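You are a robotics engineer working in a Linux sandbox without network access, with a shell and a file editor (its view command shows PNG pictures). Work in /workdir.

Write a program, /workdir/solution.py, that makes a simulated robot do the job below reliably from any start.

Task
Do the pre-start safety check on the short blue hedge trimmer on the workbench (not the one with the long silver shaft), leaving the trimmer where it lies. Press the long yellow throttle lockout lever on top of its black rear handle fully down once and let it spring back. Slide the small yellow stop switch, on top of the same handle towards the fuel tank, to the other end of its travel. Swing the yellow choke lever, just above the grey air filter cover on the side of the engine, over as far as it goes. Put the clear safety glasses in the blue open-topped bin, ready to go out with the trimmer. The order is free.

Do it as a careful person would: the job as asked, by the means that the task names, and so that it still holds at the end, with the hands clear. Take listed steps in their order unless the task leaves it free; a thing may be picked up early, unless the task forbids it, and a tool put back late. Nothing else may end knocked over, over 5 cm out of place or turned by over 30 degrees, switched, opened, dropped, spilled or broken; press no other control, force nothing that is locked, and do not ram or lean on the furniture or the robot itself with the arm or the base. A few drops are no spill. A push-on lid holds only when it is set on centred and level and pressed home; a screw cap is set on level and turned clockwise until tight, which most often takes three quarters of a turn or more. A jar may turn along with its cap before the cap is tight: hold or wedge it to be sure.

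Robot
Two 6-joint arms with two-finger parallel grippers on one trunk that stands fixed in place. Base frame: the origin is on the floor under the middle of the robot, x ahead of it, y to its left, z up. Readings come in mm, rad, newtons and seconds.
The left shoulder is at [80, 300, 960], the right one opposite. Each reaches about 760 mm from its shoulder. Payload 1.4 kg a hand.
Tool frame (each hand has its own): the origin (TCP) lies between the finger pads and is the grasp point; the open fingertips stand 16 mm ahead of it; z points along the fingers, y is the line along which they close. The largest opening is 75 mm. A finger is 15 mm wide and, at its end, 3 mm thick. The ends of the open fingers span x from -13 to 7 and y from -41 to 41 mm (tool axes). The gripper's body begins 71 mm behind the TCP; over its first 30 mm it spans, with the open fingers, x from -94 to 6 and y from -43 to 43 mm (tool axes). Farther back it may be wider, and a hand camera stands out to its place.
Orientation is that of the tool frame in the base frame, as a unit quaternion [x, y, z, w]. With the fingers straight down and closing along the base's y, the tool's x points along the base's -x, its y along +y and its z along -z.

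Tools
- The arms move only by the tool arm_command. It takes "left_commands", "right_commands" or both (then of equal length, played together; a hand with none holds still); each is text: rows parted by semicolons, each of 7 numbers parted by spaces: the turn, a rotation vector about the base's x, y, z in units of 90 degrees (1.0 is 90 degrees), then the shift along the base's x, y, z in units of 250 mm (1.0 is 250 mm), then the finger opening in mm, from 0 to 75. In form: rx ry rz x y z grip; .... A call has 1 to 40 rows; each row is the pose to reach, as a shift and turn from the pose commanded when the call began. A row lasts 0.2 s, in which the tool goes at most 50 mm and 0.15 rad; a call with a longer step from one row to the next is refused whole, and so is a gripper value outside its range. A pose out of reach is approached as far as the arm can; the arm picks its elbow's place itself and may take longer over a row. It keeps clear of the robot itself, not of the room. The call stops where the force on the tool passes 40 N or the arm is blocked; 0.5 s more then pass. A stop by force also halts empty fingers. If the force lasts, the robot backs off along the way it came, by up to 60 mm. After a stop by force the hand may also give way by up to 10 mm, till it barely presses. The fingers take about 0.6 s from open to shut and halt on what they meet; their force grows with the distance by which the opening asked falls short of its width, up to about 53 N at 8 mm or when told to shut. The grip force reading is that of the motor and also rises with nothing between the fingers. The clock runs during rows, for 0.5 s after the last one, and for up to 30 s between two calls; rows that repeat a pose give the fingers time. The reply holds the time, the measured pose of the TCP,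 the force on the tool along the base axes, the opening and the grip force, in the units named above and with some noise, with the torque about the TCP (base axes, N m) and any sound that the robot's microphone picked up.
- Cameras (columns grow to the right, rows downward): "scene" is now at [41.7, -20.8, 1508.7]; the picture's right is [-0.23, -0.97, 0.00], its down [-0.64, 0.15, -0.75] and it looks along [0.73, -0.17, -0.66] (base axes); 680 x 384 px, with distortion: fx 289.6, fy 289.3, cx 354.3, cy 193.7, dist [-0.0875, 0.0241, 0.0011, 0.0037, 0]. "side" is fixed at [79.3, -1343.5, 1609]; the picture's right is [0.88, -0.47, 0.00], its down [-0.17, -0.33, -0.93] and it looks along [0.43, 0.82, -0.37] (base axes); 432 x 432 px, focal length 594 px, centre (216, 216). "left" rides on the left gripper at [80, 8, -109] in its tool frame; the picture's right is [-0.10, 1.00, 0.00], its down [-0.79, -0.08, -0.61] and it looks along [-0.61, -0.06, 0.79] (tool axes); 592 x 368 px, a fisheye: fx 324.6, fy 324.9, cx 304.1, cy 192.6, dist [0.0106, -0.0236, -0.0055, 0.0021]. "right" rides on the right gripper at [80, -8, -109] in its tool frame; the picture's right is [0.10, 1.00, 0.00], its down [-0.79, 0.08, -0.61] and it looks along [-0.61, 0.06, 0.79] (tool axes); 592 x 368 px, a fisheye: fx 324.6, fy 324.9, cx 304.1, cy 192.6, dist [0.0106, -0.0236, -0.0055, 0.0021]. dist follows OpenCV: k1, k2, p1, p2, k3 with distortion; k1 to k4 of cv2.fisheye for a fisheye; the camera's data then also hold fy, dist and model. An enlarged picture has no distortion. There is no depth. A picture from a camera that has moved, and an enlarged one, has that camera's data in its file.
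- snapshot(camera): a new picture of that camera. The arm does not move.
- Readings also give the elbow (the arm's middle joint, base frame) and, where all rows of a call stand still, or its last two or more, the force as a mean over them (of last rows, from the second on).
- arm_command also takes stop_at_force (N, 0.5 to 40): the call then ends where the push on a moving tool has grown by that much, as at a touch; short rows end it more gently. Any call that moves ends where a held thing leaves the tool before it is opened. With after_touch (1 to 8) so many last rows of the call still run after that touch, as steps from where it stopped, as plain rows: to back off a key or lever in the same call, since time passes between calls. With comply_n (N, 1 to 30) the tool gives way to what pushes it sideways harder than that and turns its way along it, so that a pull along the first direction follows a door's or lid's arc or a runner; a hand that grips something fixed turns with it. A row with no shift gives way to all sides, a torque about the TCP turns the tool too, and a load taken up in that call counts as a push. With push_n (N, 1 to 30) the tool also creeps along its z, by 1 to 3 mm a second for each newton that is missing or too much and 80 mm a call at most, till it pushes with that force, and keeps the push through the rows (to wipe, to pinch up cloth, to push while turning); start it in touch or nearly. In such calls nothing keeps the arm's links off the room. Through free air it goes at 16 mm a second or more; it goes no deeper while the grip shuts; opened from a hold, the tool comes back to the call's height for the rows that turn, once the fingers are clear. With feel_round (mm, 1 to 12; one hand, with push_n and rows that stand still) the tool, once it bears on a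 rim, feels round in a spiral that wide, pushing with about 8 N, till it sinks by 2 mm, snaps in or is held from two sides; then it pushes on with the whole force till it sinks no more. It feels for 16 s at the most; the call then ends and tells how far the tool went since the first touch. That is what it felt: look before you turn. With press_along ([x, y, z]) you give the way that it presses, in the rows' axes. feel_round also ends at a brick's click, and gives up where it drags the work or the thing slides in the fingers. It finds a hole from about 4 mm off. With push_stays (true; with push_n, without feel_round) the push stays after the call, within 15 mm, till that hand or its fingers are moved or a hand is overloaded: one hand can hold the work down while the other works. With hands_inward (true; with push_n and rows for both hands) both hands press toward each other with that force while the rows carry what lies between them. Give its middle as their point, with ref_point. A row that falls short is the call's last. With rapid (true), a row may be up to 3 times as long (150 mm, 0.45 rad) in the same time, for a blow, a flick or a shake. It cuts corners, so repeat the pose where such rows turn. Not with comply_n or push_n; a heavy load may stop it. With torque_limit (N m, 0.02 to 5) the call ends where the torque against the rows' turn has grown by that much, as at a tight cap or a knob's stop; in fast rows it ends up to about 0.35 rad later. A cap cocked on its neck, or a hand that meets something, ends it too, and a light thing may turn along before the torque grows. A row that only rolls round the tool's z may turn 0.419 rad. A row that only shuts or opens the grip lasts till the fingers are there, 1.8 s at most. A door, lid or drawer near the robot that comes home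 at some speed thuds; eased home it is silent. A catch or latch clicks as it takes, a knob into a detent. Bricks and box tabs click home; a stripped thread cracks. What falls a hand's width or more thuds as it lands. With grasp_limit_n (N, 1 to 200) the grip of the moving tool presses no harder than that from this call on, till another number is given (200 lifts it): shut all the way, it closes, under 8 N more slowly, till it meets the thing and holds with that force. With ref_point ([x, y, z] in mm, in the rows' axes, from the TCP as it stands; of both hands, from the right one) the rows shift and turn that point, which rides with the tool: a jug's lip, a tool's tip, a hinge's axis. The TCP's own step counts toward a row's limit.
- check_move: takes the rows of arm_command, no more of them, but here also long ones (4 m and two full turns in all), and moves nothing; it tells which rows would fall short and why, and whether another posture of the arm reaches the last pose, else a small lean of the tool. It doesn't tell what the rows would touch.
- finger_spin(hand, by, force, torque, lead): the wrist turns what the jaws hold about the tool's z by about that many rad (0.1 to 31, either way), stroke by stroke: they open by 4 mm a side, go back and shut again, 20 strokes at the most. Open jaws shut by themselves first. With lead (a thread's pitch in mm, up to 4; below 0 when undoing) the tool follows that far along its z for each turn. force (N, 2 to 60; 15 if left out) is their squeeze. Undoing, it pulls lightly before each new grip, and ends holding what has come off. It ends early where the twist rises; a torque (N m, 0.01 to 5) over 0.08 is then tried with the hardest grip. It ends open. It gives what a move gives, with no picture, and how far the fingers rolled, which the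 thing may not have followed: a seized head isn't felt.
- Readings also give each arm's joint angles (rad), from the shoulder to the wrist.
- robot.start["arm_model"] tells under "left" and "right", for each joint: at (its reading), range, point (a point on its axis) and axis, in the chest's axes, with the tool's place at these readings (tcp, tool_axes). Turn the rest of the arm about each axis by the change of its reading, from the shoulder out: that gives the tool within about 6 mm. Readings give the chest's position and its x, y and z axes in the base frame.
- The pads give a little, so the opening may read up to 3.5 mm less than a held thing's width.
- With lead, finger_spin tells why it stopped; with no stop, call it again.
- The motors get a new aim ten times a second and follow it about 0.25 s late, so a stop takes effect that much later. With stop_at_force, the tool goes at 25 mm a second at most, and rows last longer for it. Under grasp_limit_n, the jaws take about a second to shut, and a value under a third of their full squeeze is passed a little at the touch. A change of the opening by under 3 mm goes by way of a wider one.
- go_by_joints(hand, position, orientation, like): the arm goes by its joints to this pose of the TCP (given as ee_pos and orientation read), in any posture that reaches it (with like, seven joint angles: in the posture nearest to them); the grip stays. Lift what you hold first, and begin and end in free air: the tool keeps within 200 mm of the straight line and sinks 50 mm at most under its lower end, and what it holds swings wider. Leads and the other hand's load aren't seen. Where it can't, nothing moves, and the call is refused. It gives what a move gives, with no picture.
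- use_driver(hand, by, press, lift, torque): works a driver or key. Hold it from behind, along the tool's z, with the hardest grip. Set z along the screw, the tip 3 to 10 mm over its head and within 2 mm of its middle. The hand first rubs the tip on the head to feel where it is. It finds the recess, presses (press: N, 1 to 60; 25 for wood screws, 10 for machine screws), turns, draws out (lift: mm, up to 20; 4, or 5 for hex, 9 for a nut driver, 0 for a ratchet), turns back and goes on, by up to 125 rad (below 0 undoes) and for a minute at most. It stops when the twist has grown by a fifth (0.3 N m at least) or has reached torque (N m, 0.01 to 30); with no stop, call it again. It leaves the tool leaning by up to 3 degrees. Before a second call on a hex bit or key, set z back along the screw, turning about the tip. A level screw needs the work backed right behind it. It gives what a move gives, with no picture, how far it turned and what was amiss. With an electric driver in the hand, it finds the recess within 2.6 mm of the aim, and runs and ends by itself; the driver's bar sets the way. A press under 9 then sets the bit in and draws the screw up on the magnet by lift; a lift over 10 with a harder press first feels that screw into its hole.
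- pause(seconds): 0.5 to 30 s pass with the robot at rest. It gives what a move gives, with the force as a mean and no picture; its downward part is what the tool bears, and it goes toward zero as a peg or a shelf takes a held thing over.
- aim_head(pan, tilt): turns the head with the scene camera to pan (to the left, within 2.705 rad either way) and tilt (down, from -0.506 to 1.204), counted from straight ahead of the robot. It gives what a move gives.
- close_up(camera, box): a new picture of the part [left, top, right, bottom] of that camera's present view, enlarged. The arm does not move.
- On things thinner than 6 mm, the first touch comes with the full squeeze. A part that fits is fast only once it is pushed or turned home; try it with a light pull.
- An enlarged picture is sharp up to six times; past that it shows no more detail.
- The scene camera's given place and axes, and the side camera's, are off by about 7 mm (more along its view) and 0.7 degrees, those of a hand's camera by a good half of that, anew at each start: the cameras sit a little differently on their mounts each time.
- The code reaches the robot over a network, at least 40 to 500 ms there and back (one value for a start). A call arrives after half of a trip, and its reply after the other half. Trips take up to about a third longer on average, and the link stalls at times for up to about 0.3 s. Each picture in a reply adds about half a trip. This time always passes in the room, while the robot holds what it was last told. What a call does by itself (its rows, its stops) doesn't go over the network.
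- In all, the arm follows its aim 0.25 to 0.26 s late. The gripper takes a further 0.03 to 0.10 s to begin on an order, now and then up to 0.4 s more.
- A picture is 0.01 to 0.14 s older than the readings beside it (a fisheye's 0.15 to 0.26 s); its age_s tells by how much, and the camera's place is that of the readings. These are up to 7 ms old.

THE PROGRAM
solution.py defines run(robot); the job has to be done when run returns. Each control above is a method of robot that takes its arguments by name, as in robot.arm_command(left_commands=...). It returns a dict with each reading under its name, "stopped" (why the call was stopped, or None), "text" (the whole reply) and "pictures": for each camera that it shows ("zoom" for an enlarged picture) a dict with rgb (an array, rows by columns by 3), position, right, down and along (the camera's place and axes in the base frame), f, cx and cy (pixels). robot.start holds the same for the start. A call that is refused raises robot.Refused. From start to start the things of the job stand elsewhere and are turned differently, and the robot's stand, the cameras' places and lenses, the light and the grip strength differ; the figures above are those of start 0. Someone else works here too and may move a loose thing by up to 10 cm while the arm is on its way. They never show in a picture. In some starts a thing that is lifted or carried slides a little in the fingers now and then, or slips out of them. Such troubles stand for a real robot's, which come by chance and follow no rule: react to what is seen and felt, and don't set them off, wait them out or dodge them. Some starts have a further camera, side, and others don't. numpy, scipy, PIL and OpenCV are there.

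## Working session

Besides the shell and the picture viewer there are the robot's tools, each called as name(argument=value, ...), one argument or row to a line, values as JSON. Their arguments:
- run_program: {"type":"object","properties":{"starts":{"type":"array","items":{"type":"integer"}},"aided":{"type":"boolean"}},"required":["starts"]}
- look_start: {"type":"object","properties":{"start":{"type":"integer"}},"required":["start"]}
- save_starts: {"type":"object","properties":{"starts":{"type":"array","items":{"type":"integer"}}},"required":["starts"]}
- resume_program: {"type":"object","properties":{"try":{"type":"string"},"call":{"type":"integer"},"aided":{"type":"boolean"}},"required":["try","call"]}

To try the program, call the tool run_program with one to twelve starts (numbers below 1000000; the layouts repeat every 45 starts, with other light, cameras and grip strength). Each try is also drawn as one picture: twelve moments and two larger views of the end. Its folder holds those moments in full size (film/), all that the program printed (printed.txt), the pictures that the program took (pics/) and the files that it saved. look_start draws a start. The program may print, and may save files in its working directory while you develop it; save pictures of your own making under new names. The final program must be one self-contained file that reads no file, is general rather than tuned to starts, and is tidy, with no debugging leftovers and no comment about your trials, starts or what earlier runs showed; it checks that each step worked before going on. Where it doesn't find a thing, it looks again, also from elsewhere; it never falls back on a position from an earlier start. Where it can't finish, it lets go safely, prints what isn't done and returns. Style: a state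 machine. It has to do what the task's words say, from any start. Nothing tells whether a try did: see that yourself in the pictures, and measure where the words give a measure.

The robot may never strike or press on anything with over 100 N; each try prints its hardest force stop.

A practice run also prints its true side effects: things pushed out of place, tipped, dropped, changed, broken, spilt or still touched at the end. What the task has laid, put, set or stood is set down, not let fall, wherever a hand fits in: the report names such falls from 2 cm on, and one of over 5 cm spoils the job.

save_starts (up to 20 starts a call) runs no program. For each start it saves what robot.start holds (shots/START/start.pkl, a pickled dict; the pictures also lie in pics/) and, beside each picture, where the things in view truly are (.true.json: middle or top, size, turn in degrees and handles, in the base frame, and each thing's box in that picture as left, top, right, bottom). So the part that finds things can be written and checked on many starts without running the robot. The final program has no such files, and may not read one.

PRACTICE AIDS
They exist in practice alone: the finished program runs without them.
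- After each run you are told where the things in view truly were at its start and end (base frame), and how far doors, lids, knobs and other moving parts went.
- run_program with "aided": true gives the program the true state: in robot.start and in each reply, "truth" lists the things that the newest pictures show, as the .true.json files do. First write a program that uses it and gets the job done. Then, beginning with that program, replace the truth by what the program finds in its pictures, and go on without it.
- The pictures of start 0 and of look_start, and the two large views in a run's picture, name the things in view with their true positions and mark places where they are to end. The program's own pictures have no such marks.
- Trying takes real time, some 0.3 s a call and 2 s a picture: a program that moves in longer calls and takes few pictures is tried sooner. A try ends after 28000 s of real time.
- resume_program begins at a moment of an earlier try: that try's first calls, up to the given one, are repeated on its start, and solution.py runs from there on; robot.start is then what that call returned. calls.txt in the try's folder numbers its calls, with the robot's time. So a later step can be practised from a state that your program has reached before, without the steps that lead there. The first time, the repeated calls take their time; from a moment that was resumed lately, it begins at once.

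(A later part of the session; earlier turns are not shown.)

run_program(
  starts=[465,473,474,478,486,494,462,463,464,466,467,468],
  aided=false,
)

```text
start 465: the program ran to its end; ended at 200 s after 114 calls; force stops 0; side effects: none; picture: runs/064_start465/film.png
truly, at the start (base frame, mm): short hedge trimmer throttle lockout lever middle [679.0, -438.0, 1046.0], turned to -0.0 degrees (shut 0.0, open 9.0); short hedge trimmer stop switch middle [637.0, -480.0, 1065.0], slid to -0.0 (shut 0.0, open 11.0); short hedge trimmer choke lever middle [444.0, -586.0, 1065.0], turned to 0.0 degrees (shut 0.0, open 45.0); safety glasses middle [300.0, -580.0, 941.0], turned 23.0 degrees; parts bin middle [167.0, -877.0, 982.0], turned 112.0 degrees; safety glasses left temple middle [284.0, -553.0, 947.0], turned to -0.0 degrees (shut 0.0, open 88.0); safety glasses right temple middle [295.0, -556.0, 947.0], turned to -0.0 degrees (shut 0.0, open 88.0); short hedge trimmer filter cover knob middle [418.0, -552.0, 1023.0], turned to 0.0 degrees (shut 0.0, open 90.0); short hedge trimmer air filter cover middle [429.0, -563.0, 1024.0], turned to 0.0 degrees (shut 0.0, open 100.0); short hedge trimmer primer bulb middle [488.0, -547.0, 995.0], slid to -0.0 (shut 0.0, open 6.0); short hedge trimmer middle [550.0, -570.0, 1024.0], turned -135.0 degrees; short hedge trimmer starter handle middle [524.0, -531.0, 1123.0], slid to -0.0 (shut 0.0, open 450.0); short hedge trimmer spark plug boot middle [414.0, -654.0, 1036.0], turned to -0.0 degrees (shut 0.0, open 38.0); short hedge trimmer throttle trigger middle [652.0, -465.0, 1012.0], turned to -0.0 degrees (shut 0.0, open 22.0); short hedge trimmer fuel cap middle [580.0, -537.0, 1062.0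], turned -135.0 degrees
truly, at the end (base frame, mm): short hedge trimmer throttle lockout lever middle [679.0, -438.0, 1046.0], turned to -0.0 degrees (shut 0.0, open 9.0); short hedge trimmer stop switch middle [629.0, -488.0, 1067.0], slid to 11.0 (shut 0.0, open 11.0); short hedge trimmer choke lever middle [443.0, -575.0, 1065.0], turned to 45.0 degrees (shut 0.0, open 45.0); safety glasses middle [231.0, -842.0, 945.0], turned 142.0 degrees; parts bin middle [167.0, -877.0, 982.0], turned 112.0 degrees; short hedge trimmer filter cover knob middle [418.0, -552.0, 1023.0], turned to 0.0 degrees (shut 0.0, open 90.0); short hedge trimmer air filter cover middle [428.0, -562.0, 1024.0], turned to 0.5 degrees (shut 0.0, open 100.0); short hedge trimmer starter handle middle [524.0, -531.0, 1123.0], slid to -0.0 (shut 0.0, open 450.0); short hedge trimmer primer bulb middle [488.0, -547.0, 995.0], slid to -0.0 (shut 0.0, open 6.0)
truly, parts that move: short hedge trimmer throttle lockout lever turns from 0 (shut) to 9 (open) degrees: -0 at the start, -0 to 9 on the way, -0 at the end; short hedge trimmer stop switch slides from 0 (shut) to 11 (open) mm: -0 at the start, -0 to 11 on the way, 11 at the end; short hedge trimmer choke lever turns from 0 (shut) to 45 (open) degrees: 0 at the start, 0 to 45 on the way, 45 at the end; safety glasses left temple turns from 0 (shut) to 88 (open) degrees: -0 at the start, -0 to 0.4 on the way, 0.2 at the end; safety glasses right temple turns from 0 (shut) to 88 (open) degrees: -0 at the start, -0 to 1 on the way, 0.9 at the end; short hedge trimmer filter cover knob turns from 0 (shut) to 90 (open) degrees: 0 at the start, 0 to 0 on the way, 0 at the end; short hedge trimmer air filter cover turns from 0 (shut) to 100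 (open) degrees: 0 at the start, 0 to 0.5 on the way, 0.5 at the end; short hedge trimmer primer bulb slides from 0 (shut) to 6 (open) mm: -0 at the start, -0 to -0 on the way, -0 at the end
The whole job is done.

start 473: the program ran to its end; ended at 317 s after 136 calls; force stops 0; side effects: none; picture: runs/064_start473/film.png
truly, at the start (base frame, mm): short hedge trimmer throttle lockout lever middle [740.0, 298.0, 1046.0], turned to -0.0 degrees (shut 0.0, open 9.0); short hedge trimmer stop switch middle [740.0, 239.0, 1065.0], slid to -0.0 (shut 0.0, open 11.0); short hedge trimmer choke lever middle [678.0, 27.0, 1065.0], turned to 0.0 degrees (shut 0.0, open 45.0); safety glasses middle [552.0, -105.0, 941.0], turned 73.0 degrees; parts bin middle [773.0, -396.0, 982.0], turned 109.0 degrees; safety glasses left temple middle [522.0, -100.0, 947.0], turned to -0.0 degrees (shut 0.0, open 88.0); safety glasses right temple middle [531.0, -94.0, 947.0], turned to 0.0 degrees (shut 0.0, open 88.0); short hedge trimmer throttle trigger middle [740.0, 260.0, 1012.0], turned to -0.0 degrees (shut 0.0, open 22.0); short hedge trimmer primer bulb middle [682.0, 86.0, 995.0], slid to -0.0 (shut 0.0, open 6.0); short hedge trimmer filter cover knob middle [636.0, 33.0, 1023.0], turned to 0.0 degrees (shut 0.0, open 90.0); short hedge trimmer air filter cover middle [651.0, 33.0, 1024.0], turned to 0.0 degrees (shut 0.0, open 100.0); short hedge trimmer fuel cap middle [740.0, 158.0, 1062.0], turned -90.0 degrees; short hedge trimmer starter handle middle [695.0, 123.0, 1123.0], slid to -0.0 (shut 0.0, open 450.0); short hedge trimmer spark plug boot middle [705.0, -42.0, 1036.0], turned to -0.0 degrees (shut 0.0, open 38.0); short hedge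 trimmer middle [742.0, 114.0, 1024.0], turned -90.0 degrees
truly, at the end (base frame, mm): short hedge trimmer throttle lockout lever middle [740.0, 298.0, 1046.0], turned to -0.0 degrees (shut 0.0, open 9.0); short hedge trimmer stop switch middle [740.0, 228.0, 1067.0], slid to 11.0 (shut 0.0, open 11.0); short hedge trimmer choke lever middle [670.0, 34.0, 1065.0], turned to 45.0 degrees (shut 0.0, open 45.0); safety glasses middle [768.0, -396.0, 944.0], turned -30.0 degrees; parts bin middle [773.0, -396.0, 982.0], turned 109.0 degrees
truly, parts that move: short hedge trimmer throttle lockout lever turns from 0 (shut) to 9 (open) degrees: -0 at the start, -0 to 8.8 on the way, -0 at the end; short hedge trimmer stop switch slides from 0 (shut) to 11 (open) mm: -0 at the start, -0 to 11 on the way, 11 at the end; short hedge trimmer choke lever turns from 0 (shut) to 45 (open) degrees: 0 at the start, 0 to 45 on the way, 45 at the end; safety glasses left temple turns from 0 (shut) to 88 (open) degrees: -0 at the start, -0 to 0.6 on the way, -0 at the end; safety glasses right temple turns from 0 (shut) to 88 (open) degrees: 0 at the start, 0 to 0.1 on the way, -0 at the end; short hedge trimmer throttle trigger turns from 0 (shut) to 22 (open) degrees: -0 at the start, -0 to -0 on the way, -0 at the end; short hedge trimmer primer bulb slides from 0 (shut) to 6 (open) mm: -0 at the start, -0 to -0 on the way, -0 at the end; short hedge trimmer filter cover knob turns from 0 (shut) to 90 (open) degrees: 0 at the start, 0 to 0 on the way, 0 at the end
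The whole job is done.

start 474: the program ran to its end; ended at 194 s after 119 calls; force stops 0; side effects: none; picture: runs/064_start474/film.png
truly, at the start (base frame, mm): short hedge trimmer throttle lockout lever middle [690.0, 263.0, 1046.0], turned to -0.0 degrees (shut 0.0, open 9.0); short hedge trimmer choke lever middle [628.0, -8.0, 1065.0], turned to 0.0 degrees (shut 0.0, open 45.0); safety glasses middle [494.0, -108.0, 941.0], turned -97.0 degrees; parts bin middle [714.0, -461.0, 982.0], turned -15.0 degrees; safety glasses right temple middle [517.0, -115.0, 947.0], turned to -0.0 degrees (shut 0.0, open 88.0); safety glasses left temple middle [525.0, -107.0, 947.0], turned to -0.0 degrees (shut 0.0, open 88.0); short hedge trimmer throttle trigger middle [690.0, 225.0, 1012.0], turned to -0.0 degrees (shut 0.0, open 22.0); short hedge trimmer primer bulb middle [632.0, 51.0, 995.0], slid to -0.0 (shut 0.0, open 6.0); short hedge trimmer spark plug boot middle [655.0, -77.0, 1036.0], turned to -0.0 degrees (shut 0.0, open 38.0); short hedge trimmer filter cover knob middle [586.0, -2.0, 1023.0], turned to 0.0 degrees (shut 0.0, open 90.0); short hedge trimmer fuel cap middle [690.0, 123.0, 1062.0], turned -90.0 degrees; short hedge trimmer air filter cover middle [601.0, -2.0, 1024.0], turned to 0.0 degrees (shut 0.0, open 100.0); short hedge trimmer starter handle middle [645.0, 88.0, 1123.0], slid to -0.0 (shut 0.0, open 450.0); short hedge trimmer middle [692.0, 79.0, 1024.0], turned -90.0 degrees
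truly, at the end (base frame, mm): short hedge trimmer throttle lockout lever middle [690.0, 263.0, 1046.0], turned to -0.0 degrees (shut 0.0, open 9.0); short hedge trimmer stop switch middle [690.0, 193.0, 1067.0], slid to 11.0 (shut 0.0, open 11.0); short hedge trimmer choke lever middle [620.0, -1.0, 1065.0], turned to 45.0 degrees (shut 0.0, open 45.0); safety glasses middle [724.0, -520.0, 953.0], turned -85.0 degrees; parts bin middle [714.0, -461.0, 982.0], turned -15.0 degrees
truly, parts that move: short hedge trimmer throttle lockout lever turns from 0 (shut) to 9 (open) degrees: -0 at the start, -0 to 9 on the way, -0 at the end; short hedge trimmer choke lever turns from 0 (shut) to 45 (open) degrees: 0 at the start, 0 to 45 on the way, 45 at the end; safety glasses right temple turns from 0 (shut) to 88 (open) degrees: -0 at the start, -0 to 0.7 on the way, -0 at the end; safety glasses left temple turns from 0 (shut) to 88 (open) degrees: -0 at the start, -0 to -0 on the way, -0 at the end; short hedge trimmer throttle trigger turns from 0 (shut) to 22 (open) degrees: -0 at the start, -0 to -0 on the way, -0 at the end; short hedge trimmer primer bulb slides from 0 (shut) to 6 (open) mm: -0 at the start, -0 to -0 on the way, -0 at the end; short hedge trimmer spark plug boot turns from 0 (shut) to 38 (open) degrees: -0 at the start, -0 to -0 on the way, -0 at the end; short hedge trimmer filter cover knob turns from 0 (shut) to 90 (open) degrees: 0 at the start, 0 to 0 on the way, 0 at the end
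The whole job is done.

start 478: the program ran to its end; ended at 192 s after 110 calls; force stops 0; side effects: none; picture: runs/064_start478/film.png
truly, at the start (base frame, mm): short hedge trimmer throttle lockout lever middle [740.0, 337.0, 1046.0], turned to -0.0 degrees (shut 0.0, open 9.0); short hedge trimmer stop switch middle [740.0, 278.0, 1065.0], slid to -0.0 (shut 0.0, open 11.0); short hedge trimmer choke lever middle [678.0, 66.0, 1065.0], turned to 0.0 degrees (shut 0.0, open 45.0); safety glasses middle [566.0, -120.0, 941.0], turned -116.0 degrees; parts bin middle [727.0, -383.0, 982.0], turned 157.0 degrees; safety glasses right temple middle [586.0, -135.0, 947.0], turned to -0.0 degrees (shut 0.0, open 88.0); safety glasses left temple middle [596.0, -130.0, 947.0], turned to -0.0 degrees (shut 0.0, open 88.0); short hedge trimmer primer bulb middle [682.0, 125.0, 995.0], slid to -0.0 (shut 0.0, open 6.0); short hedge trimmer filter cover knob middle [636.0, 72.0, 1023.0], turned to 0.0 degrees (shut 0.0, open 90.0); short hedge trimmer throttle trigger middle [740.0, 299.0, 1012.0], turned to -0.0 degrees (shut 0.0, open 22.0); short hedge trimmer air filter cover middle [651.0, 72.0, 1024.0], turned to 0.0 degrees (shut 0.0, open 100.0); short hedge trimmer fuel cap middle [740.0, 197.0, 1062.0], turned -90.0 degrees; short hedge trimmer starter handle middle [695.0, 162.0, 1123.0], slid to -0.0 (shut 0.0, open 450.0); short hedge trimmer middle [742.0, 153.0, 1024.0], turned -90.0 degrees
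truly, at the end (base frame, mm): short hedge trimmer throttle lockout lever middle [740.0, 337.0, 1046.0], turned to -0.0 degrees (shut 0.0, open 9.0); short hedge trimmer stop switch middle [740.0, 267.0, 1067.0], slid to 11.0 (shut 0.0, open 11.0); short hedge trimmer choke lever middle [670.0, 73.0, 1065.0], turned to 45.0 degrees (shut 0.0, open 45.0); safety glasses middle [710.0, -430.0, 944.0], turned -54.0 degrees; parts bin middle [727.0, -383.0, 982.0], turned 157.0 degrees
truly, parts that move: short hedge trimmer throttle lockout lever turns from 0 (shut) to 9 (open) degrees: -0 at the start, -0 to 9 on the way, -0 at the end; short hedge trimmer stop switch slides from 0 (shut) to 11 (open) mm: -0 at the start, -0 to 11 on the way, 11 at the end; short hedge trimmer choke lever turns from 0 (shut) to 45 (open) degrees: 0 at the start, 0 to 45 on the way, 45 at the end; safety glasses right temple turns from 0 (shut) to 88 (open) degrees: -0 at the start, -0 to 0.8 on the way, -0 at the end; safety glasses left temple turns from 0 (shut) to 88 (open) degrees: -0 at the start, -0 to 0.4 on the way, -0 at the end; short hedge trimmer primer bulb slides from 0 (shut) to 6 (open) mm: -0 at the start, -0 to -0 on the way, -0 at the end; short hedge trimmer filter cover knob turns from 0 (shut) to 90 (open) degrees: 0 at the start, 0 to 0 on the way, 0 at the end; short hedge trimmer throttle trigger turns from 0 (shut) to 22 (open) degrees: -0 at the start, -0 to -0 on the way, -0 at the end
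The whole job is done.

start 486: the program ran to its end; ended at 274 s after 146 calls; force stops 0; side effects: none; picture: runs/064_start486/film.png
truly, at the start (base frame, mm): short hedge trimmer throttle lockout lever middle [740.0, 338.0, 1046.0], turned to -0.0 degrees (shut 0.0, open 9.0); short hedge trimmer stop switch middle [740.0, 279.0, 1065.0], slid to -0.0 (shut 0.0, open 11.0); short hedge trimmer choke lever middle [678.0, 67.0, 1065.0], turned to 0.0 degrees (shut 0.0, open 45.0); safety glasses middle [549.0, 10.0, 941.0], turned 103.0 degrees; parts bin middle [751.0, -378.0, 982.0], turned -146.0 degrees; safety glasses right temple middle [525.0, 9.0, 947.0], turned to -0.0 degrees (shut 0.0, open 88.0); safety glasses left temple middle [520.0, -1.0, 947.0], turned to 0.0 degrees (shut 0.0, open 88.0); short hedge trimmer primer bulb middle [682.0, 126.0, 995.0], slid to -0.0 (shut 0.0, open 6.0); short hedge trimmer filter cover knob middle [636.0, 73.0, 1023.0], turned to 0.0 degrees (shut 0.0, open 90.0); short hedge trimmer throttle trigger middle [740.0, 300.0, 1012.0], turned to -0.0 degrees (shut 0.0, open 22.0); short hedge trimmer air filter cover middle [651.0, 73.0, 1024.0], turned to 0.0 degrees (shut 0.0, open 100.0); short hedge trimmer fuel cap middle [740.0, 198.0, 1062.0], turned -90.0 degrees; short hedge trimmer starter handle middle [695.0, 163.0, 1123.0], slid to -0.0 (shut 0.0, open 450.0); short hedge trimmer middle [742.0, 154.0, 1024.0], turned -90.0 degrees
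truly, at the end (base frame, mm): short hedge trimmer throttle lockout lever middle [740.0, 338.0, 1046.0], turned to -0.0 degrees (shut 0.0, open 9.0); short hedge trimmer stop switch middle [740.0, 268.0, 1067.0], slid to 11.0 (shut 0.0, open 11.0); short hedge trimmer choke lever middle [670.0, 74.0, 1065.0], turned to 45.0 degrees (shut 0.0, open 45.0); safety glasses middle [736.0, -344.0, 945.0], turned 165.0 degrees; parts bin middle [751.0, -378.0, 982.0], turned -146.0 degrees
truly, parts that move: short hedge trimmer throttle lockout lever turns from 0 (shut) to 9 (open) degrees: -0 at the start, -0 to 9 on the way, -0 at the end; short hedge trimmer stop switch slides from 0 (shut) to 11 (open) mm: -0 at the start, -0 to 11 on the way, 11 at the end; short hedge trimmer choke lever turns from 0 (shut) to 45 (open) degrees: 0 at the start, 0 to 45 on the way, 45 at the end; safety glasses right temple turns from 0 (shut) to 88 (open) degrees: -0 at the start, -0 to 2.5 on the way, -0 at the end; safety glasses left temple turns from 0 (shut) to 88 (open) degrees: 0 at the start, 0 to 2.6 on the way, 0.2 at the end; short hedge trimmer primer bulb slides from 0 (shut) to 6 (open) mm: -0 at the start, -0 to -0 on the way, -0 at the end; short hedge trimmer filter cover knob turns from 0 (shut) to 90 (open) degrees: 0 at the start, 0 to 0 on the way, 0 at the end; short hedge trimmer throttle trigger turns from 0 (shut) to 22 (open) degrees: -0 at the start, -0 to -0 on the way, -0 at the end
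The whole job is done.

start 494: the program ran to its end; ended at 353 s after 213 calls; force stops 0; side effects: safety glasses was dropped, not set down; safety glasses was let fall 7 cm into its place; picture: runs/064_start494/film.png
truly, at the start (base frame, mm): short hedge trimmer throttle lockout lever middle [733.0, 320.0, 1046.0], turned to -0.0 degrees (shut 0.0, open 9.0); short hedge trimmer choke lever middle [671.0, 49.0, 1065.0], turned to 0.0 degrees (shut 0.0, open 45.0); safety glasses middle [711.0, -202.0, 941.0], turned -169.0 degrees; parts bin middle [716.0, -388.0, 982.0], turned 6.0 degrees; safety glasses right temple middle [712.0, -226.0, 947.0], turned to -0.0 degrees (shut 0.0, open 88.0); safety glasses left temple middle [722.0, -231.0, 947.0], turned to -0.0 degrees (shut 0.0, open 88.0); short hedge trimmer primer bulb middle [675.0, 108.0, 995.0], slid to -0.0 (shut 0.0, open 6.0); short hedge trimmer throttle trigger middle [733.0, 282.0, 1012.0], turned to -0.0 degrees (shut 0.0, open 22.0); short hedge trimmer filter cover knob middle [629.0, 55.0, 1023.0], turned to 0.0 degrees (shut 0.0, open 90.0); short hedge trimmer air filter cover middle [644.0, 55.0, 1024.0], turned to 0.0 degrees (shut 0.0, open 100.0); short hedge trimmer fuel cap middle [733.0, 180.0, 1062.0], turned -90.0 degrees; short hedge trimmer starter handle middle [688.0, 145.0, 1123.0], slid to -0.0 (shut 0.0, open 450.0); short hedge trimmer middle [735.0, 136.0, 1024.0], turned -90.0 degrees; short hedge trimmer spark plug boot middle [698.0, -20.0, 1036.0], turned to -0.0 degrees (shut 0.0, open 38.0)
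truly, at the end (base frame, mm): short hedge trimmer throttle lockout lever middle [733.0, 320.0, 1046.0], turned to -0.0 degrees (shut 0.0, open 9.0); short hedge trimmer stop switch middle [733.0, 250.0, 1067.0], slid to 11.0 (shut 0.0, open 11.0); short hedge trimmer choke lever middle [663.0, 56.0, 1065.0], turned to 45.0 degrees (shut 0.0, open 45.0); safety glasses middle [713.0, -337.0, 945.0], turned 153.0 degrees; parts bin middle [715.0, -388.0, 982.0], turned 7.0 degrees
truly, parts that move: short hedge trimmer throttle lockout lever turns from 0 (shut) to 9 (open) degrees: -0 at the start, -0 to 9 on the way, -0 at the end; short hedge trimmer choke lever turns from 0 (shut) to 45 (open) degrees: 0 at the start, 0 to 45 on the way, 45 at the end; safety glasses right temple turns from 0 (shut) to 88 (open) degrees: -0 at the start, -0 to 0.4 on the way, 0 at the end; safety glasses left temple turns from 0 (shut) to 88 (open) degrees: -0 at the start, -0 to 0.1 on the way, -0 at the end; short hedge trimmer primer bulb slides from 0 (shut) to 6 (open) mm: -0 at the start, -0 to -0 on the way, -0 at the end; short hedge trimmer throttle trigger turns from 0 (shut) to 22 (open) degrees: -0 at the start, -0 to -0 on the way, -0 at the end; short hedge trimmer filter cover knob turns from 0 (shut) to 90 (open) degrees: 0 at the start, 0 to 0 on the way, 0 at the end; short hedge trimmer air filter cover turns from 0 (shut) to 100 (open) degrees: 0 at the start, 0 to 0.2 on the way, 0.2 at the end
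Trouble: the glasses could not be recognised from the hand.
Trouble: the glasses could not be recognised from the hand.
Trouble: the glasses could not be recognised from the hand.
The whole job is done.

start 462: the program ran to its end; ended at 201 s after 122 calls; force stops 0; side effects: none; picture: runs/064_start462/film.png
truly, at the start (base frame, mm): short hedge trimmer throttle lockout lever middle [640.0, 139.0, 1046.0], turned to -0.0 degrees (shut 0.0, open 9.0); short hedge trimmer stop switch middle [640.0, 80.0, 1065.0], slid to -0.0 (shut 0.0, open 11.0); short hedge trimmer choke lever middle [578.0, -132.0, 1065.0], turned to 0.0 degrees (shut 0.0, open 45.0); safety glasses middle [502.0, -357.0, 941.0], turned 174.0 degrees; parts bin middle [548.0, -526.0, 982.0], turned 180.0 degrees; safety glasses right temple middle [495.0, -380.0, 947.0], turned to -0.0 degrees (shut 0.0, open 88.0); safety glasses left temple middle [503.0, -388.0, 947.0], turned to -0.0 degrees (shut 0.0, open 88.0); short hedge trimmer filter cover knob middle [536.0, -126.0, 1023.0], turned to 0.0 degrees (shut 0.0, open 90.0); short hedge trimmer air filter cover middle [551.0, -126.0, 1024.0], turned to 0.0 degrees (shut 0.0, open 100.0); short hedge trimmer spark plug boot middle [605.0, -201.0, 1036.0], turned to -0.0 degrees (shut 0.0, open 38.0); short hedge trimmer primer bulb middle [582.0, -73.0, 995.0], slid to -0.0 (shut 0.0, open 6.0); short hedge trimmer throttle trigger middle [640.0, 101.0, 1012.0], turned to -0.0 degrees (shut 0.0, open 22.0); short hedge trimmer middle [642.0, -45.0, 1024.0], turned -90.0 degrees
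truly, at the end (base frame, mm): short hedge trimmer throttle lockout lever middle [640.0, 139.0, 1046.0], turned to -0.0 degrees (shut 0.0, open 9.0); short hedge trimmer stop switch middle [640.0, 69.0, 1067.0], slid to 11.0 (shut 0.0, open 11.0); short hedge trimmer choke lever middle [570.0, -125.0, 1065.0], turned to 45.0 degrees (shut 0.0, open 45.0); safety glasses middle [556.0, -522.0, 945.0], turned 86.0 degrees; parts bin middle [548.0, -526.0, 982.0], turned 180.0 degrees; safety glasses left temple middle [522.0, -524.0, 951.0], turned to 2.3 degrees (shut 0.0, open 88.0); safety glasses right temple middle [531.0, -516.0, 951.0], turned to 1.3 degrees (shut 0.0, open 88.0)
truly, parts that move: short hedge trimmer throttle lockout lever turns from 0 (shut) to 9 (open) degrees: -0 at the start, -0 to 9 on the way, -0 at the end; short hedge trimmer stop switch slides from 0 (shut) to 11 (open) mm: -0 at the start, -0 to 11 on the way, 11 at the end; short hedge trimmer choke lever turns from 0 (shut) to 45 (open) degrees: 0 at the start, 0 to 45 on the way, 45 at the end; safety glasses right temple turns from 0 (shut) to 88 (open) degrees: -0 at the start, -0 to 1.7 on the way, 1.3 at the end; safety glasses left temple turns from 0 (shut) to 88 (open) degrees: -0 at the start, -0 to 2.3 on the way, 2.3 at the end; short hedge trimmer filter cover knob turns from 0 (shut) to 90 (open) degrees: 0 at the start, 0 to 0 on the way, 0 at the end; short hedge trimmer air filter cover turns from 0 (shut) to 100 (open) degrees: 0 at the start, 0 to 0 on the way, 0 at the end; short hedge trimmer spark plug boot turns from 0 (shut) to 38 (open) degrees: -0 at the start, -0 to -0 on the way, -0 at the end
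Trouble: the glasses could not be recognised from the hand.
The whole job is done.

start 463: the program ran to its end; ended at 231 s after 152 calls; force stops 0; side effects: none; picture: runs/064_start463/film.png
truly, at the start (base frame, mm): short hedge trimmer throttle lockout lever middle [690.0, 293.0, 1046.0], turned to -0.0 degrees (shut 0.0, open 9.0); short hedge trimmer stop switch middle [690.0, 234.0, 1065.0], slid to -0.0 (shut 0.0, open 11.0); short hedge trimmer choke lever middle [628.0, 22.0, 1065.0], turned to 0.0 degrees (shut 0.0, open 45.0); safety glasses middle [561.0, -157.0, 941.0], turned -90.0 degrees; parts bin middle [598.0, -358.0, 982.0], turned 114.0 degrees; safety glasses right temple middle [585.0, -161.0, 947.0], turned to -0.0 degrees (shut 0.0, open 88.0); short hedge trimmer throttle trigger middle [690.0, 255.0, 1012.0], turned to -0.0 degrees (shut 0.0, open 22.0); safety glasses left temple middle [592.0, -152.0, 947.0], turned to -0.0 degrees (shut 0.0, open 88.0); short hedge trimmer primer bulb middle [632.0, 81.0, 995.0], slid to -0.0 (shut 0.0, open 6.0); short hedge trimmer filter cover knob middle [586.0, 28.0, 1023.0], turned to 0.0 degrees (shut 0.0, open 90.0); short hedge trimmer air filter cover middle [601.0, 28.0, 1024.0], turned to 0.0 degrees (shut 0.0, open 100.0); short hedge trimmer fuel cap middle [690.0, 153.0, 1062.0], turned -90.0 degrees; short hedge trimmer starter handle middle [645.0, 118.0, 1123.0], slid to -0.0 (shut 0.0, open 450.0); short hedge trimmer middle [692.0, 109.0, 1024.0], turned -90.0 degrees
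truly, at the end (base frame, mm): short hedge trimmer throttle lockout lever middle [690.0, 293.0, 1046.0], turned to -0.0 degrees (shut 0.0, open 9.0); short hedge trimmer stop switch middle [690.0, 223.0, 1067.0], slid to 11.0 (shut 0.0, open 11.0); short hedge trimmer choke lever middle [620.0, 29.0, 1065.0], turned to 45.0 degrees (shut 0.0, open 45.0); safety glasses middle [628.0, -333.0, 945.0], turned 32.0 degrees; parts bin middle [598.0, -358.0, 982.0], turned 114.0 degrees
truly, parts that move: short hedge trimmer throttle lockout lever turns from 0 (shut) to 9 (open) degrees: -0 at the start, -0 to 9 on the way, -0 at the end; short hedge trimmer stop switch slides from 0 (shut) to 11 (open) mm: -0 at the start, -0 to 11 on the way, 11 at the end; short hedge trimmer choke lever turns from 0 (shut) to 45 (open) degrees: 0 at the start, 0 to 45 on the way, 45 at the end; safety glasses right temple turns from 0 (shut) to 88 (open) degrees: -0 at the start, -0 to 0.3 on the way, -0 at the end; short hedge trimmer throttle trigger turns from 0 (shut) to 22 (open) degrees: -0 at the start, -0 to -0 on the way, -0 at the end; safety glasses left temple turns from 0 (shut) to 88 (open) degrees: -0 at the start, -0 to 0.3 on the way, -0 at the end; short hedge trimmer primer bulb slides from 0 (shut) to 6 (open) mm: -0 at the start, -0 to -0 on the way, -0 at the end; short hedge trimmer filter cover knob turns from 0 (shut) to 90 (open) degrees: 0 at the start, 0 to 0 on the way, 0 at the end
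Trouble: the glasses could not be recognised from the hand.
Trouble: the glasses could not be recognised from the hand.
The whole job is done.

start 464: the program ran to its end; ended at 191 s after 115 calls; force stops 0; side effects: none; picture: runs/064_start464/film.png
truly, at the start (base frame, mm): short hedge trimmer throttle lockout lever middle [590.0, 164.0, 1046.0], turned to -0.0 degrees (shut 0.0, open 9.0); short hedge trimmer stop switch middle [590.0, 105.0, 1065.0], slid to -0.0 (shut 0.0, open 11.0); short hedge trimmer choke lever middle [528.0, -107.0, 1065.0], turned to 0.0 degrees (shut 0.0, open 45.0); safety glasses middle [389.0, -211.0, 941.0], turned -91.0 degrees; parts bin middle [489.0, -496.0, 982.0], turned -113.0 degrees; safety glasses right temple middle [413.0, -216.0, 947.0], turned to 0.0 degrees (shut 0.0, open 88.0); safety glasses left temple middle [420.0, -207.0, 947.0], turned to 0.0 degrees (shut 0.0, open 88.0); short hedge trimmer throttle trigger middle [590.0, 126.0, 1012.0], turned to -0.0 degrees (shut 0.0, open 22.0); short hedge trimmer fuel cap middle [590.0, 24.0, 1062.0], turned -90.0 degrees; short hedge trimmer starter handle middle [545.0, -11.0, 1123.0], slid to -0.0 (shut 0.0, open 450.0); short hedge trimmer primer bulb middle [532.0, -48.0, 995.0], slid to -0.0 (shut 0.0, open 6.0); short hedge trimmer spark plug boot middle [555.0, -176.0, 1036.0], turned to -0.0 degrees (shut 0.0, open 38.0); short hedge trimmer filter cover knob middle [486.0, -101.0, 1023.0], turned to 0.0 degrees (shut 0.0, open 90.0); short hedge trimmer air filter cover middle [501.0, -101.0, 1024.0], turned to 0.0 degrees (shut 0.0, open 100.0)
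truly, at the end (base frame, mm): short hedge trimmer throttle lockout lever middle [590.0, 164.0, 1046.0], turned to -0.0 degrees (shut 0.0, open 9.0); short hedge trimmer stop switch middle [590.0, 94.0, 1067.0], slid to 11.0 (shut 0.0, open 11.0); short hedge trimmer choke lever middle [520.0, -100.0, 1065.0], turned to 45.0 degrees (shut 0.0, open 45.0); safety glasses middle [465.0, -486.0, 945.0], turned -176.0 degrees; parts bin middle [489.0, -496.0, 982.0], turned -113.0 degrees; safety glasses right temple middle [462.0, -510.0, 951.0], turned to -0.0 degrees (shut 0.0, open 88.0); safety glasses left temple middle [471.0, -517.0, 951.0], turned to -0.0 degrees (shut 0.0, open 88.0)
truly, parts that move: short hedge trimmer throttle lockout lever turns from 0 (shut) to 9 (open) degrees: -0 at the start, -0 to 9 on the way, -0 at the end; short hedge trimmer stop switch slides from 0 (shut) to 11 (open) mm: -0 at the start, -0 to 11 on the way, 11 at the end; short hedge trimmer choke lever turns from 0 (shut) to 45 (open) degrees: 0 at the start, 0 to 45 on the way, 45 at the end; safety glasses right temple turns from 0 (shut) to 88 (open) degrees: 0 at the start, 0 to 0.1 on the way, -0 at the end; safety glasses left temple turns from 0 (shut) to 88 (open) degrees: 0 at the start, 0 to 0.1 on the way, -0 at the end; short hedge trimmer throttle trigger turns from 0 (shut) to 22 (open) degrees: -0 at the start, -0 to -0 on the way, -0 at the end; short hedge trimmer starter handle slides from 0 (shut) to 450 (open) mm: -0 at the start, -0 to -0 on the way, -0 at the end; short hedge trimmer primer bulb slides from 0 (shut) to 6 (open) mm: -0 at the start, -0 to -0 on the way, -0 at the end
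The whole job is done.

start 466: the program ran to its end; ended at 225 s after 112 calls; force stops 0; side effects: none; picture: runs/064_start466/film.png
truly, at the start (base frame, mm): short hedge trimmer throttle lockout lever middle [540.0, 234.0, 1046.0], turned to -0.0 degrees (shut 0.0, open 9.0); short hedge trimmer stop switch middle [540.0, 175.0, 1065.0], slid to -0.0 (shut 0.0, open 11.0); short hedge trimmer choke lever middle [478.0, -37.0, 1065.0], turned to 0.0 degrees (shut 0.0, open 45.0); safety glasses middle [411.0, -216.0, 941.0], turned -90.0 degrees; parts bin middle [533.0, -445.0, 982.0], turned -116.0 degrees; short hedge trimmer throttle trigger middle [540.0, 196.0, 1012.0], turned to -0.0 degrees (shut 0.0, open 22.0); short hedge trimmer fuel cap middle [540.0, 94.0, 1062.0], turned -90.0 degrees; short hedge trimmer starter handle middle [495.0, 59.0, 1123.0], slid to -0.0 (shut 0.0, open 450.0); safety glasses right temple middle [435.0, -220.0, 947.0], turned to -0.0 degrees (shut 0.0, open 88.0); short hedge trimmer primer bulb middle [482.0, 22.0, 995.0], slid to -0.0 (shut 0.0, open 6.0); safety glasses left temple middle [442.0, -211.0, 947.0], turned to -0.0 degrees (shut 0.0, open 88.0); short hedge trimmer filter cover knob middle [436.0, -31.0, 1023.0], turned to 0.0 degrees (shut 0.0, open 90.0); short hedge trimmer air filter cover middle [451.0, -31.0, 1024.0], turned to 0.0 degrees (shut 0.0, open 100.0); short hedge trimmer middle [542.0, 50.0, 1024.0], turned -90.0 degrees; short hedge trimmer spark plug boot middle [505.0, -106.0, 1036.0], turned to -0.0 degrees (shut 0.0, open 38.0)
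truly, at the end (base frame, mm): short hedge trimmer throttle lockout lever middle [540.0, 234.0, 1046.0], turned to -0.0 degrees (shut 0.0, open 9.0); short hedge trimmer stop switch middle [540.0, 164.0, 1067.0], slid to 11.0 (shut 0.0, open 11.0); short hedge trimmer choke lever middle [470.0, -30.0, 1065.0], turned to 45.0 degrees (shut 0.0, open 45.0); safety glasses middle [520.0, -442.0, 945.0], turned 166.0 degrees; parts bin middle [533.0, -445.0, 982.0], turned -116.0 degrees; safety glasses right temple middle [510.0, -464.0, 951.0], turned to -0.0 degrees (shut 0.0, open 88.0); safety glasses left temple middle [517.0, -473.0, 951.0], turned to -0.0 degrees (shut 0.0, open 88.0)
truly, parts that move: short hedge trimmer throttle lockout lever turns from 0 (shut) to 9 (open) degrees: -0 at the start, -0 to 9 on the way, -0 at the end; short hedge trimmer stop switch slides from 0 (shut) to 11 (open) mm: -0 at the start, -0 to 11 on the way, 11 at the end; short hedge trimmer choke lever turns from 0 (shut) to 45 (open) degrees: 0 at the start, 0 to 45 on the way, 45 at the end; short hedge trimmer throttle trigger turns from 0 (shut) to 22 (open) degrees: -0 at the start, -0 to -0 on the way, -0 at the end; short hedge trimmer starter handle slides from 0 (shut) to 450 (open) mm: -0 at the start, -0 to -0 on the way, -0 at the end; safety glasses right temple turns from 0 (shut) to 88 (open) degrees: -0 at the start, -0 to 0.1 on the way, -0 at the end; short hedge trimmer primer bulb slides from 0 (shut) to 6 (open) mm: -0 at the start, -0 to -0 on the way, -0 at the end; safety glasses left temple turns from 0 (shut) to 88 (open) degrees: -0 at the start, -0 to 0.3 on the way, -0 at the end
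The whole job is done.

start 467: the program ran to its end; ended at 187 s after 120 calls; force stops 0; side effects: none; picture: runs/064_start467/film.png
truly, at the start (base frame, mm): short hedge trimmer throttle lockout lever middle [590.0, 246.0, 1046.0], turned to -0.0 degrees (shut 0.0, open 9.0); short hedge trimmer stop switch middle [590.0, 187.0, 1065.0], slid to -0.0 (shut 0.0, open 11.0); short hedge trimmer choke lever middle [528.0, -25.0, 1065.0], turned to 0.0 degrees (shut 0.0, open 45.0); safety glasses middle [431.0, -154.0, 941.0], turned 89.0 degrees; parts bin middle [542.0, -413.0, 982.0], turned -99.0 degrees; safety glasses left temple middle [400.0, -158.0, 947.0], turned to -0.0 degrees (shut 0.0, open 88.0); safety glasses right temple middle [407.0, -149.0, 947.0], turned to -0.0 degrees (shut 0.0, open 88.0); short hedge trimmer throttle trigger middle [590.0, 208.0, 1012.0], turned to -0.0 degrees (shut 0.0, open 22.0); short hedge trimmer filter cover knob middle [486.0, -19.0, 1023.0], turned to 0.0 degrees (shut 0.0, open 90.0); short hedge trimmer spark plug boot middle [555.0, -94.0, 1036.0], turned to -0.0 degrees (shut 0.0, open 38.0); short hedge trimmer air filter cover middle [501.0, -19.0, 1024.0], turned to 0.0 degrees (shut 0.0, open 100.0); short hedge trimmer primer bulb middle [532.0, 34.0, 995.0], slid to -0.0 (shut 0.0, open 6.0); short hedge trimmer fuel cap middle [590.0, 106.0, 1062.0], turned -90.0 degrees; short hedge trimmer middle [592.0, 62.0, 1024.0], turned -90.0 degrees; short hedge trimmer starter handle middle [545.0, 71.0, 1123.0], slid to -0.0 (shut 0.0, open 450.0)
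truly, at the end (base frame, mm): short hedge trimmer throttle lockout lever middle [590.0, 246.0, 1046.0], turned to -0.0 degrees (shut 0.0, open 9.0); short hedge trimmer stop switch middle [590.0, 176.0, 1067.0], slid to 11.0 (shut 0.0, open 11.0); short hedge trimmer choke lever middle [520.0, -18.0, 1065.0], turned to 45.0 degrees (shut 0.0, open 45.0); safety glasses middle [560.0, -421.0, 945.0], turned 10.0 degrees; parts bin middle [542.0, -413.0, 982.0], turned -99.0 degrees
truly, parts that move: short hedge trimmer throttle lockout lever turns from 0 (shut) to 9 (open) degrees: -0 at the start, -0 to 9 on the way, -0 at the end; short hedge trimmer stop switch slides from 0 (shut) to 11 (open) mm: -0 at the start, -0 to 11 on the way, 11 at the end; short hedge trimmer choke lever turns from 0 (shut) to 45 (open) degrees: 0 at the start, 0 to 45 on the way, 45 at the end; safety glasses left temple turns from 0 (shut) to 88 (open) degrees: -0 at the start, -0 to 0.1 on the way, -0 at the end; safety glasses right temple turns from 0 (shut) to 88 (open) degrees: -0 at the start, -0 to 0.1 on the way, 0 at the end; short hedge trimmer throttle trigger turns from 0 (shut) to 22 (open) degrees: -0 at the start, -0 to -0 on the way, -0 at the end; short hedge trimmer filter cover knob turns from 0 (shut) to 90 (open) degrees: 0 at the start, 0 to 0 on the way, 0 at the end; short hedge trimmer spark plug boot turns from 0 (shut) to 38 (open) degrees: -0 at the start, -0 to -0 on the way, -0 at the end
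The whole job is done.

start 468: the program ran to its end; ended at 538 s after 235 calls; force stops 0; side effects: safety glasses was dropped, not set down; safety glasses was let fall 7 cm into its place; picture: runs/064_start468/film.png
truly, at the start (base frame, mm): short hedge trimmer throttle lockout lever middle [627.0, 520.0, 1046.0], turned to -0.0 degrees (shut 0.0, open 9.0); short hedge trimmer stop switch middle [627.0, 461.0, 1065.0], slid to -0.0 (shut 0.0, open 11.0); short hedge trimmer choke lever middle [565.0, 249.0, 1065.0], turned to 0.0 degrees (shut 0.0, open 45.0); safety glasses middle [498.0, 70.0, 941.0], turned -90.0 degrees; parts bin middle [638.0, -194.0, 982.0], turned -146.0 degrees; short hedge trimmer filter cover knob middle [523.0, 255.0, 1023.0], turned to 0.0 degrees (shut 0.0, open 90.0); short hedge trimmer air filter cover middle [538.0, 255.0, 1024.0], turned to 0.0 degrees (shut 0.0, open 100.0); safety glasses left temple middle [529.0, 75.0, 947.0], turned to -0.0 degrees (shut 0.0, open 88.0); safety glasses right temple middle [522.0, 66.0, 947.0], turned to -0.0 degrees (shut 0.0, open 88.0); short hedge trimmer spark plug boot middle [592.0, 180.0, 1036.0], turned to -0.0 degrees (shut 0.0, open 38.0); short hedge trimmer middle [629.0, 336.0, 1024.0], turned -90.0 degrees; short hedge trimmer starter handle middle [582.0, 345.0, 1123.0], slid to -0.0 (shut 0.0, open 450.0); short hedge trimmer fuel cap middle [627.0, 380.0, 1062.0], turned -90.0 degrees; short hedge trimmer throttle trigger middle [627.0, 482.0, 1012.0], turned to -0.0 degrees (shut 0.0, open 22.0)
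truly, at the end (base frame, mm): short hedge trimmer throttle lockout lever middle [627.0, 520.0, 1046.0], turned to -0.0 degrees (shut 0.0, open 9.0); short hedge trimmer stop switch middle [627.0, 450.0, 1067.0], slid to 11.0 (shut 0.0, open 11.0); short hedge trimmer choke lever middle [557.0, 256.0, 1065.0], turned to 45.0 degrees (shut 0.0, open 45.0); safety glasses middle [621.0, -228.0, 945.0], turned 126.0 degrees; parts bin middle [614.0, -210.0, 982.0], turned -147.0 degrees
truly, parts that move: short hedge trimmer throttle lockout lever turns from 0 (shut) to 9 (open) degrees: -0 at the start, -0 to 8.9 on the way, -0 at the end; short hedge trimmer stop switch slides from 0 (shut) to 11 (open) mm: -0 at the start, -0 to 11 on the way, 11 at the end; short hedge trimmer choke lever turns from 0 (shut) to 45 (open) degrees: 0 at the start, 0 to 45 on the way, 45 at the end; short hedge trimmer filter cover knob turns from 0 (shut) to 90 (open) degrees: 0 at the start, 0 to 0 on the way, 0 at the end; short hedge trimmer air filter cover turns from 0 (shut) to 100 (open) degrees: 0 at the start, 0 to 0 on the way, 0 at the end; safety glasses left temple turns from 0 (shut) to 88 (open) degrees: -0 at the start, -0 to 0.3 on the way, 0 at the end; safety glasses right temple turns from 0 (shut) to 88 (open) degrees: -0 at the start, -0 to -0 on the way, -0 at the end; short hedge trimmer spark plug boot turns from 0 (shut) to 38 (open) degrees: -0 at the start, -0 to -0 on the way, -0 at the end
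Trouble: the glasses could not be recognised from the hand.
Trouble: the right arm was stopped: stopped in row 7 (right hand): the held thing left the tool; the commanded pose is now the measured one.
Trouble: the glasses could not be recognised from the hand.
The whole job is done.
```

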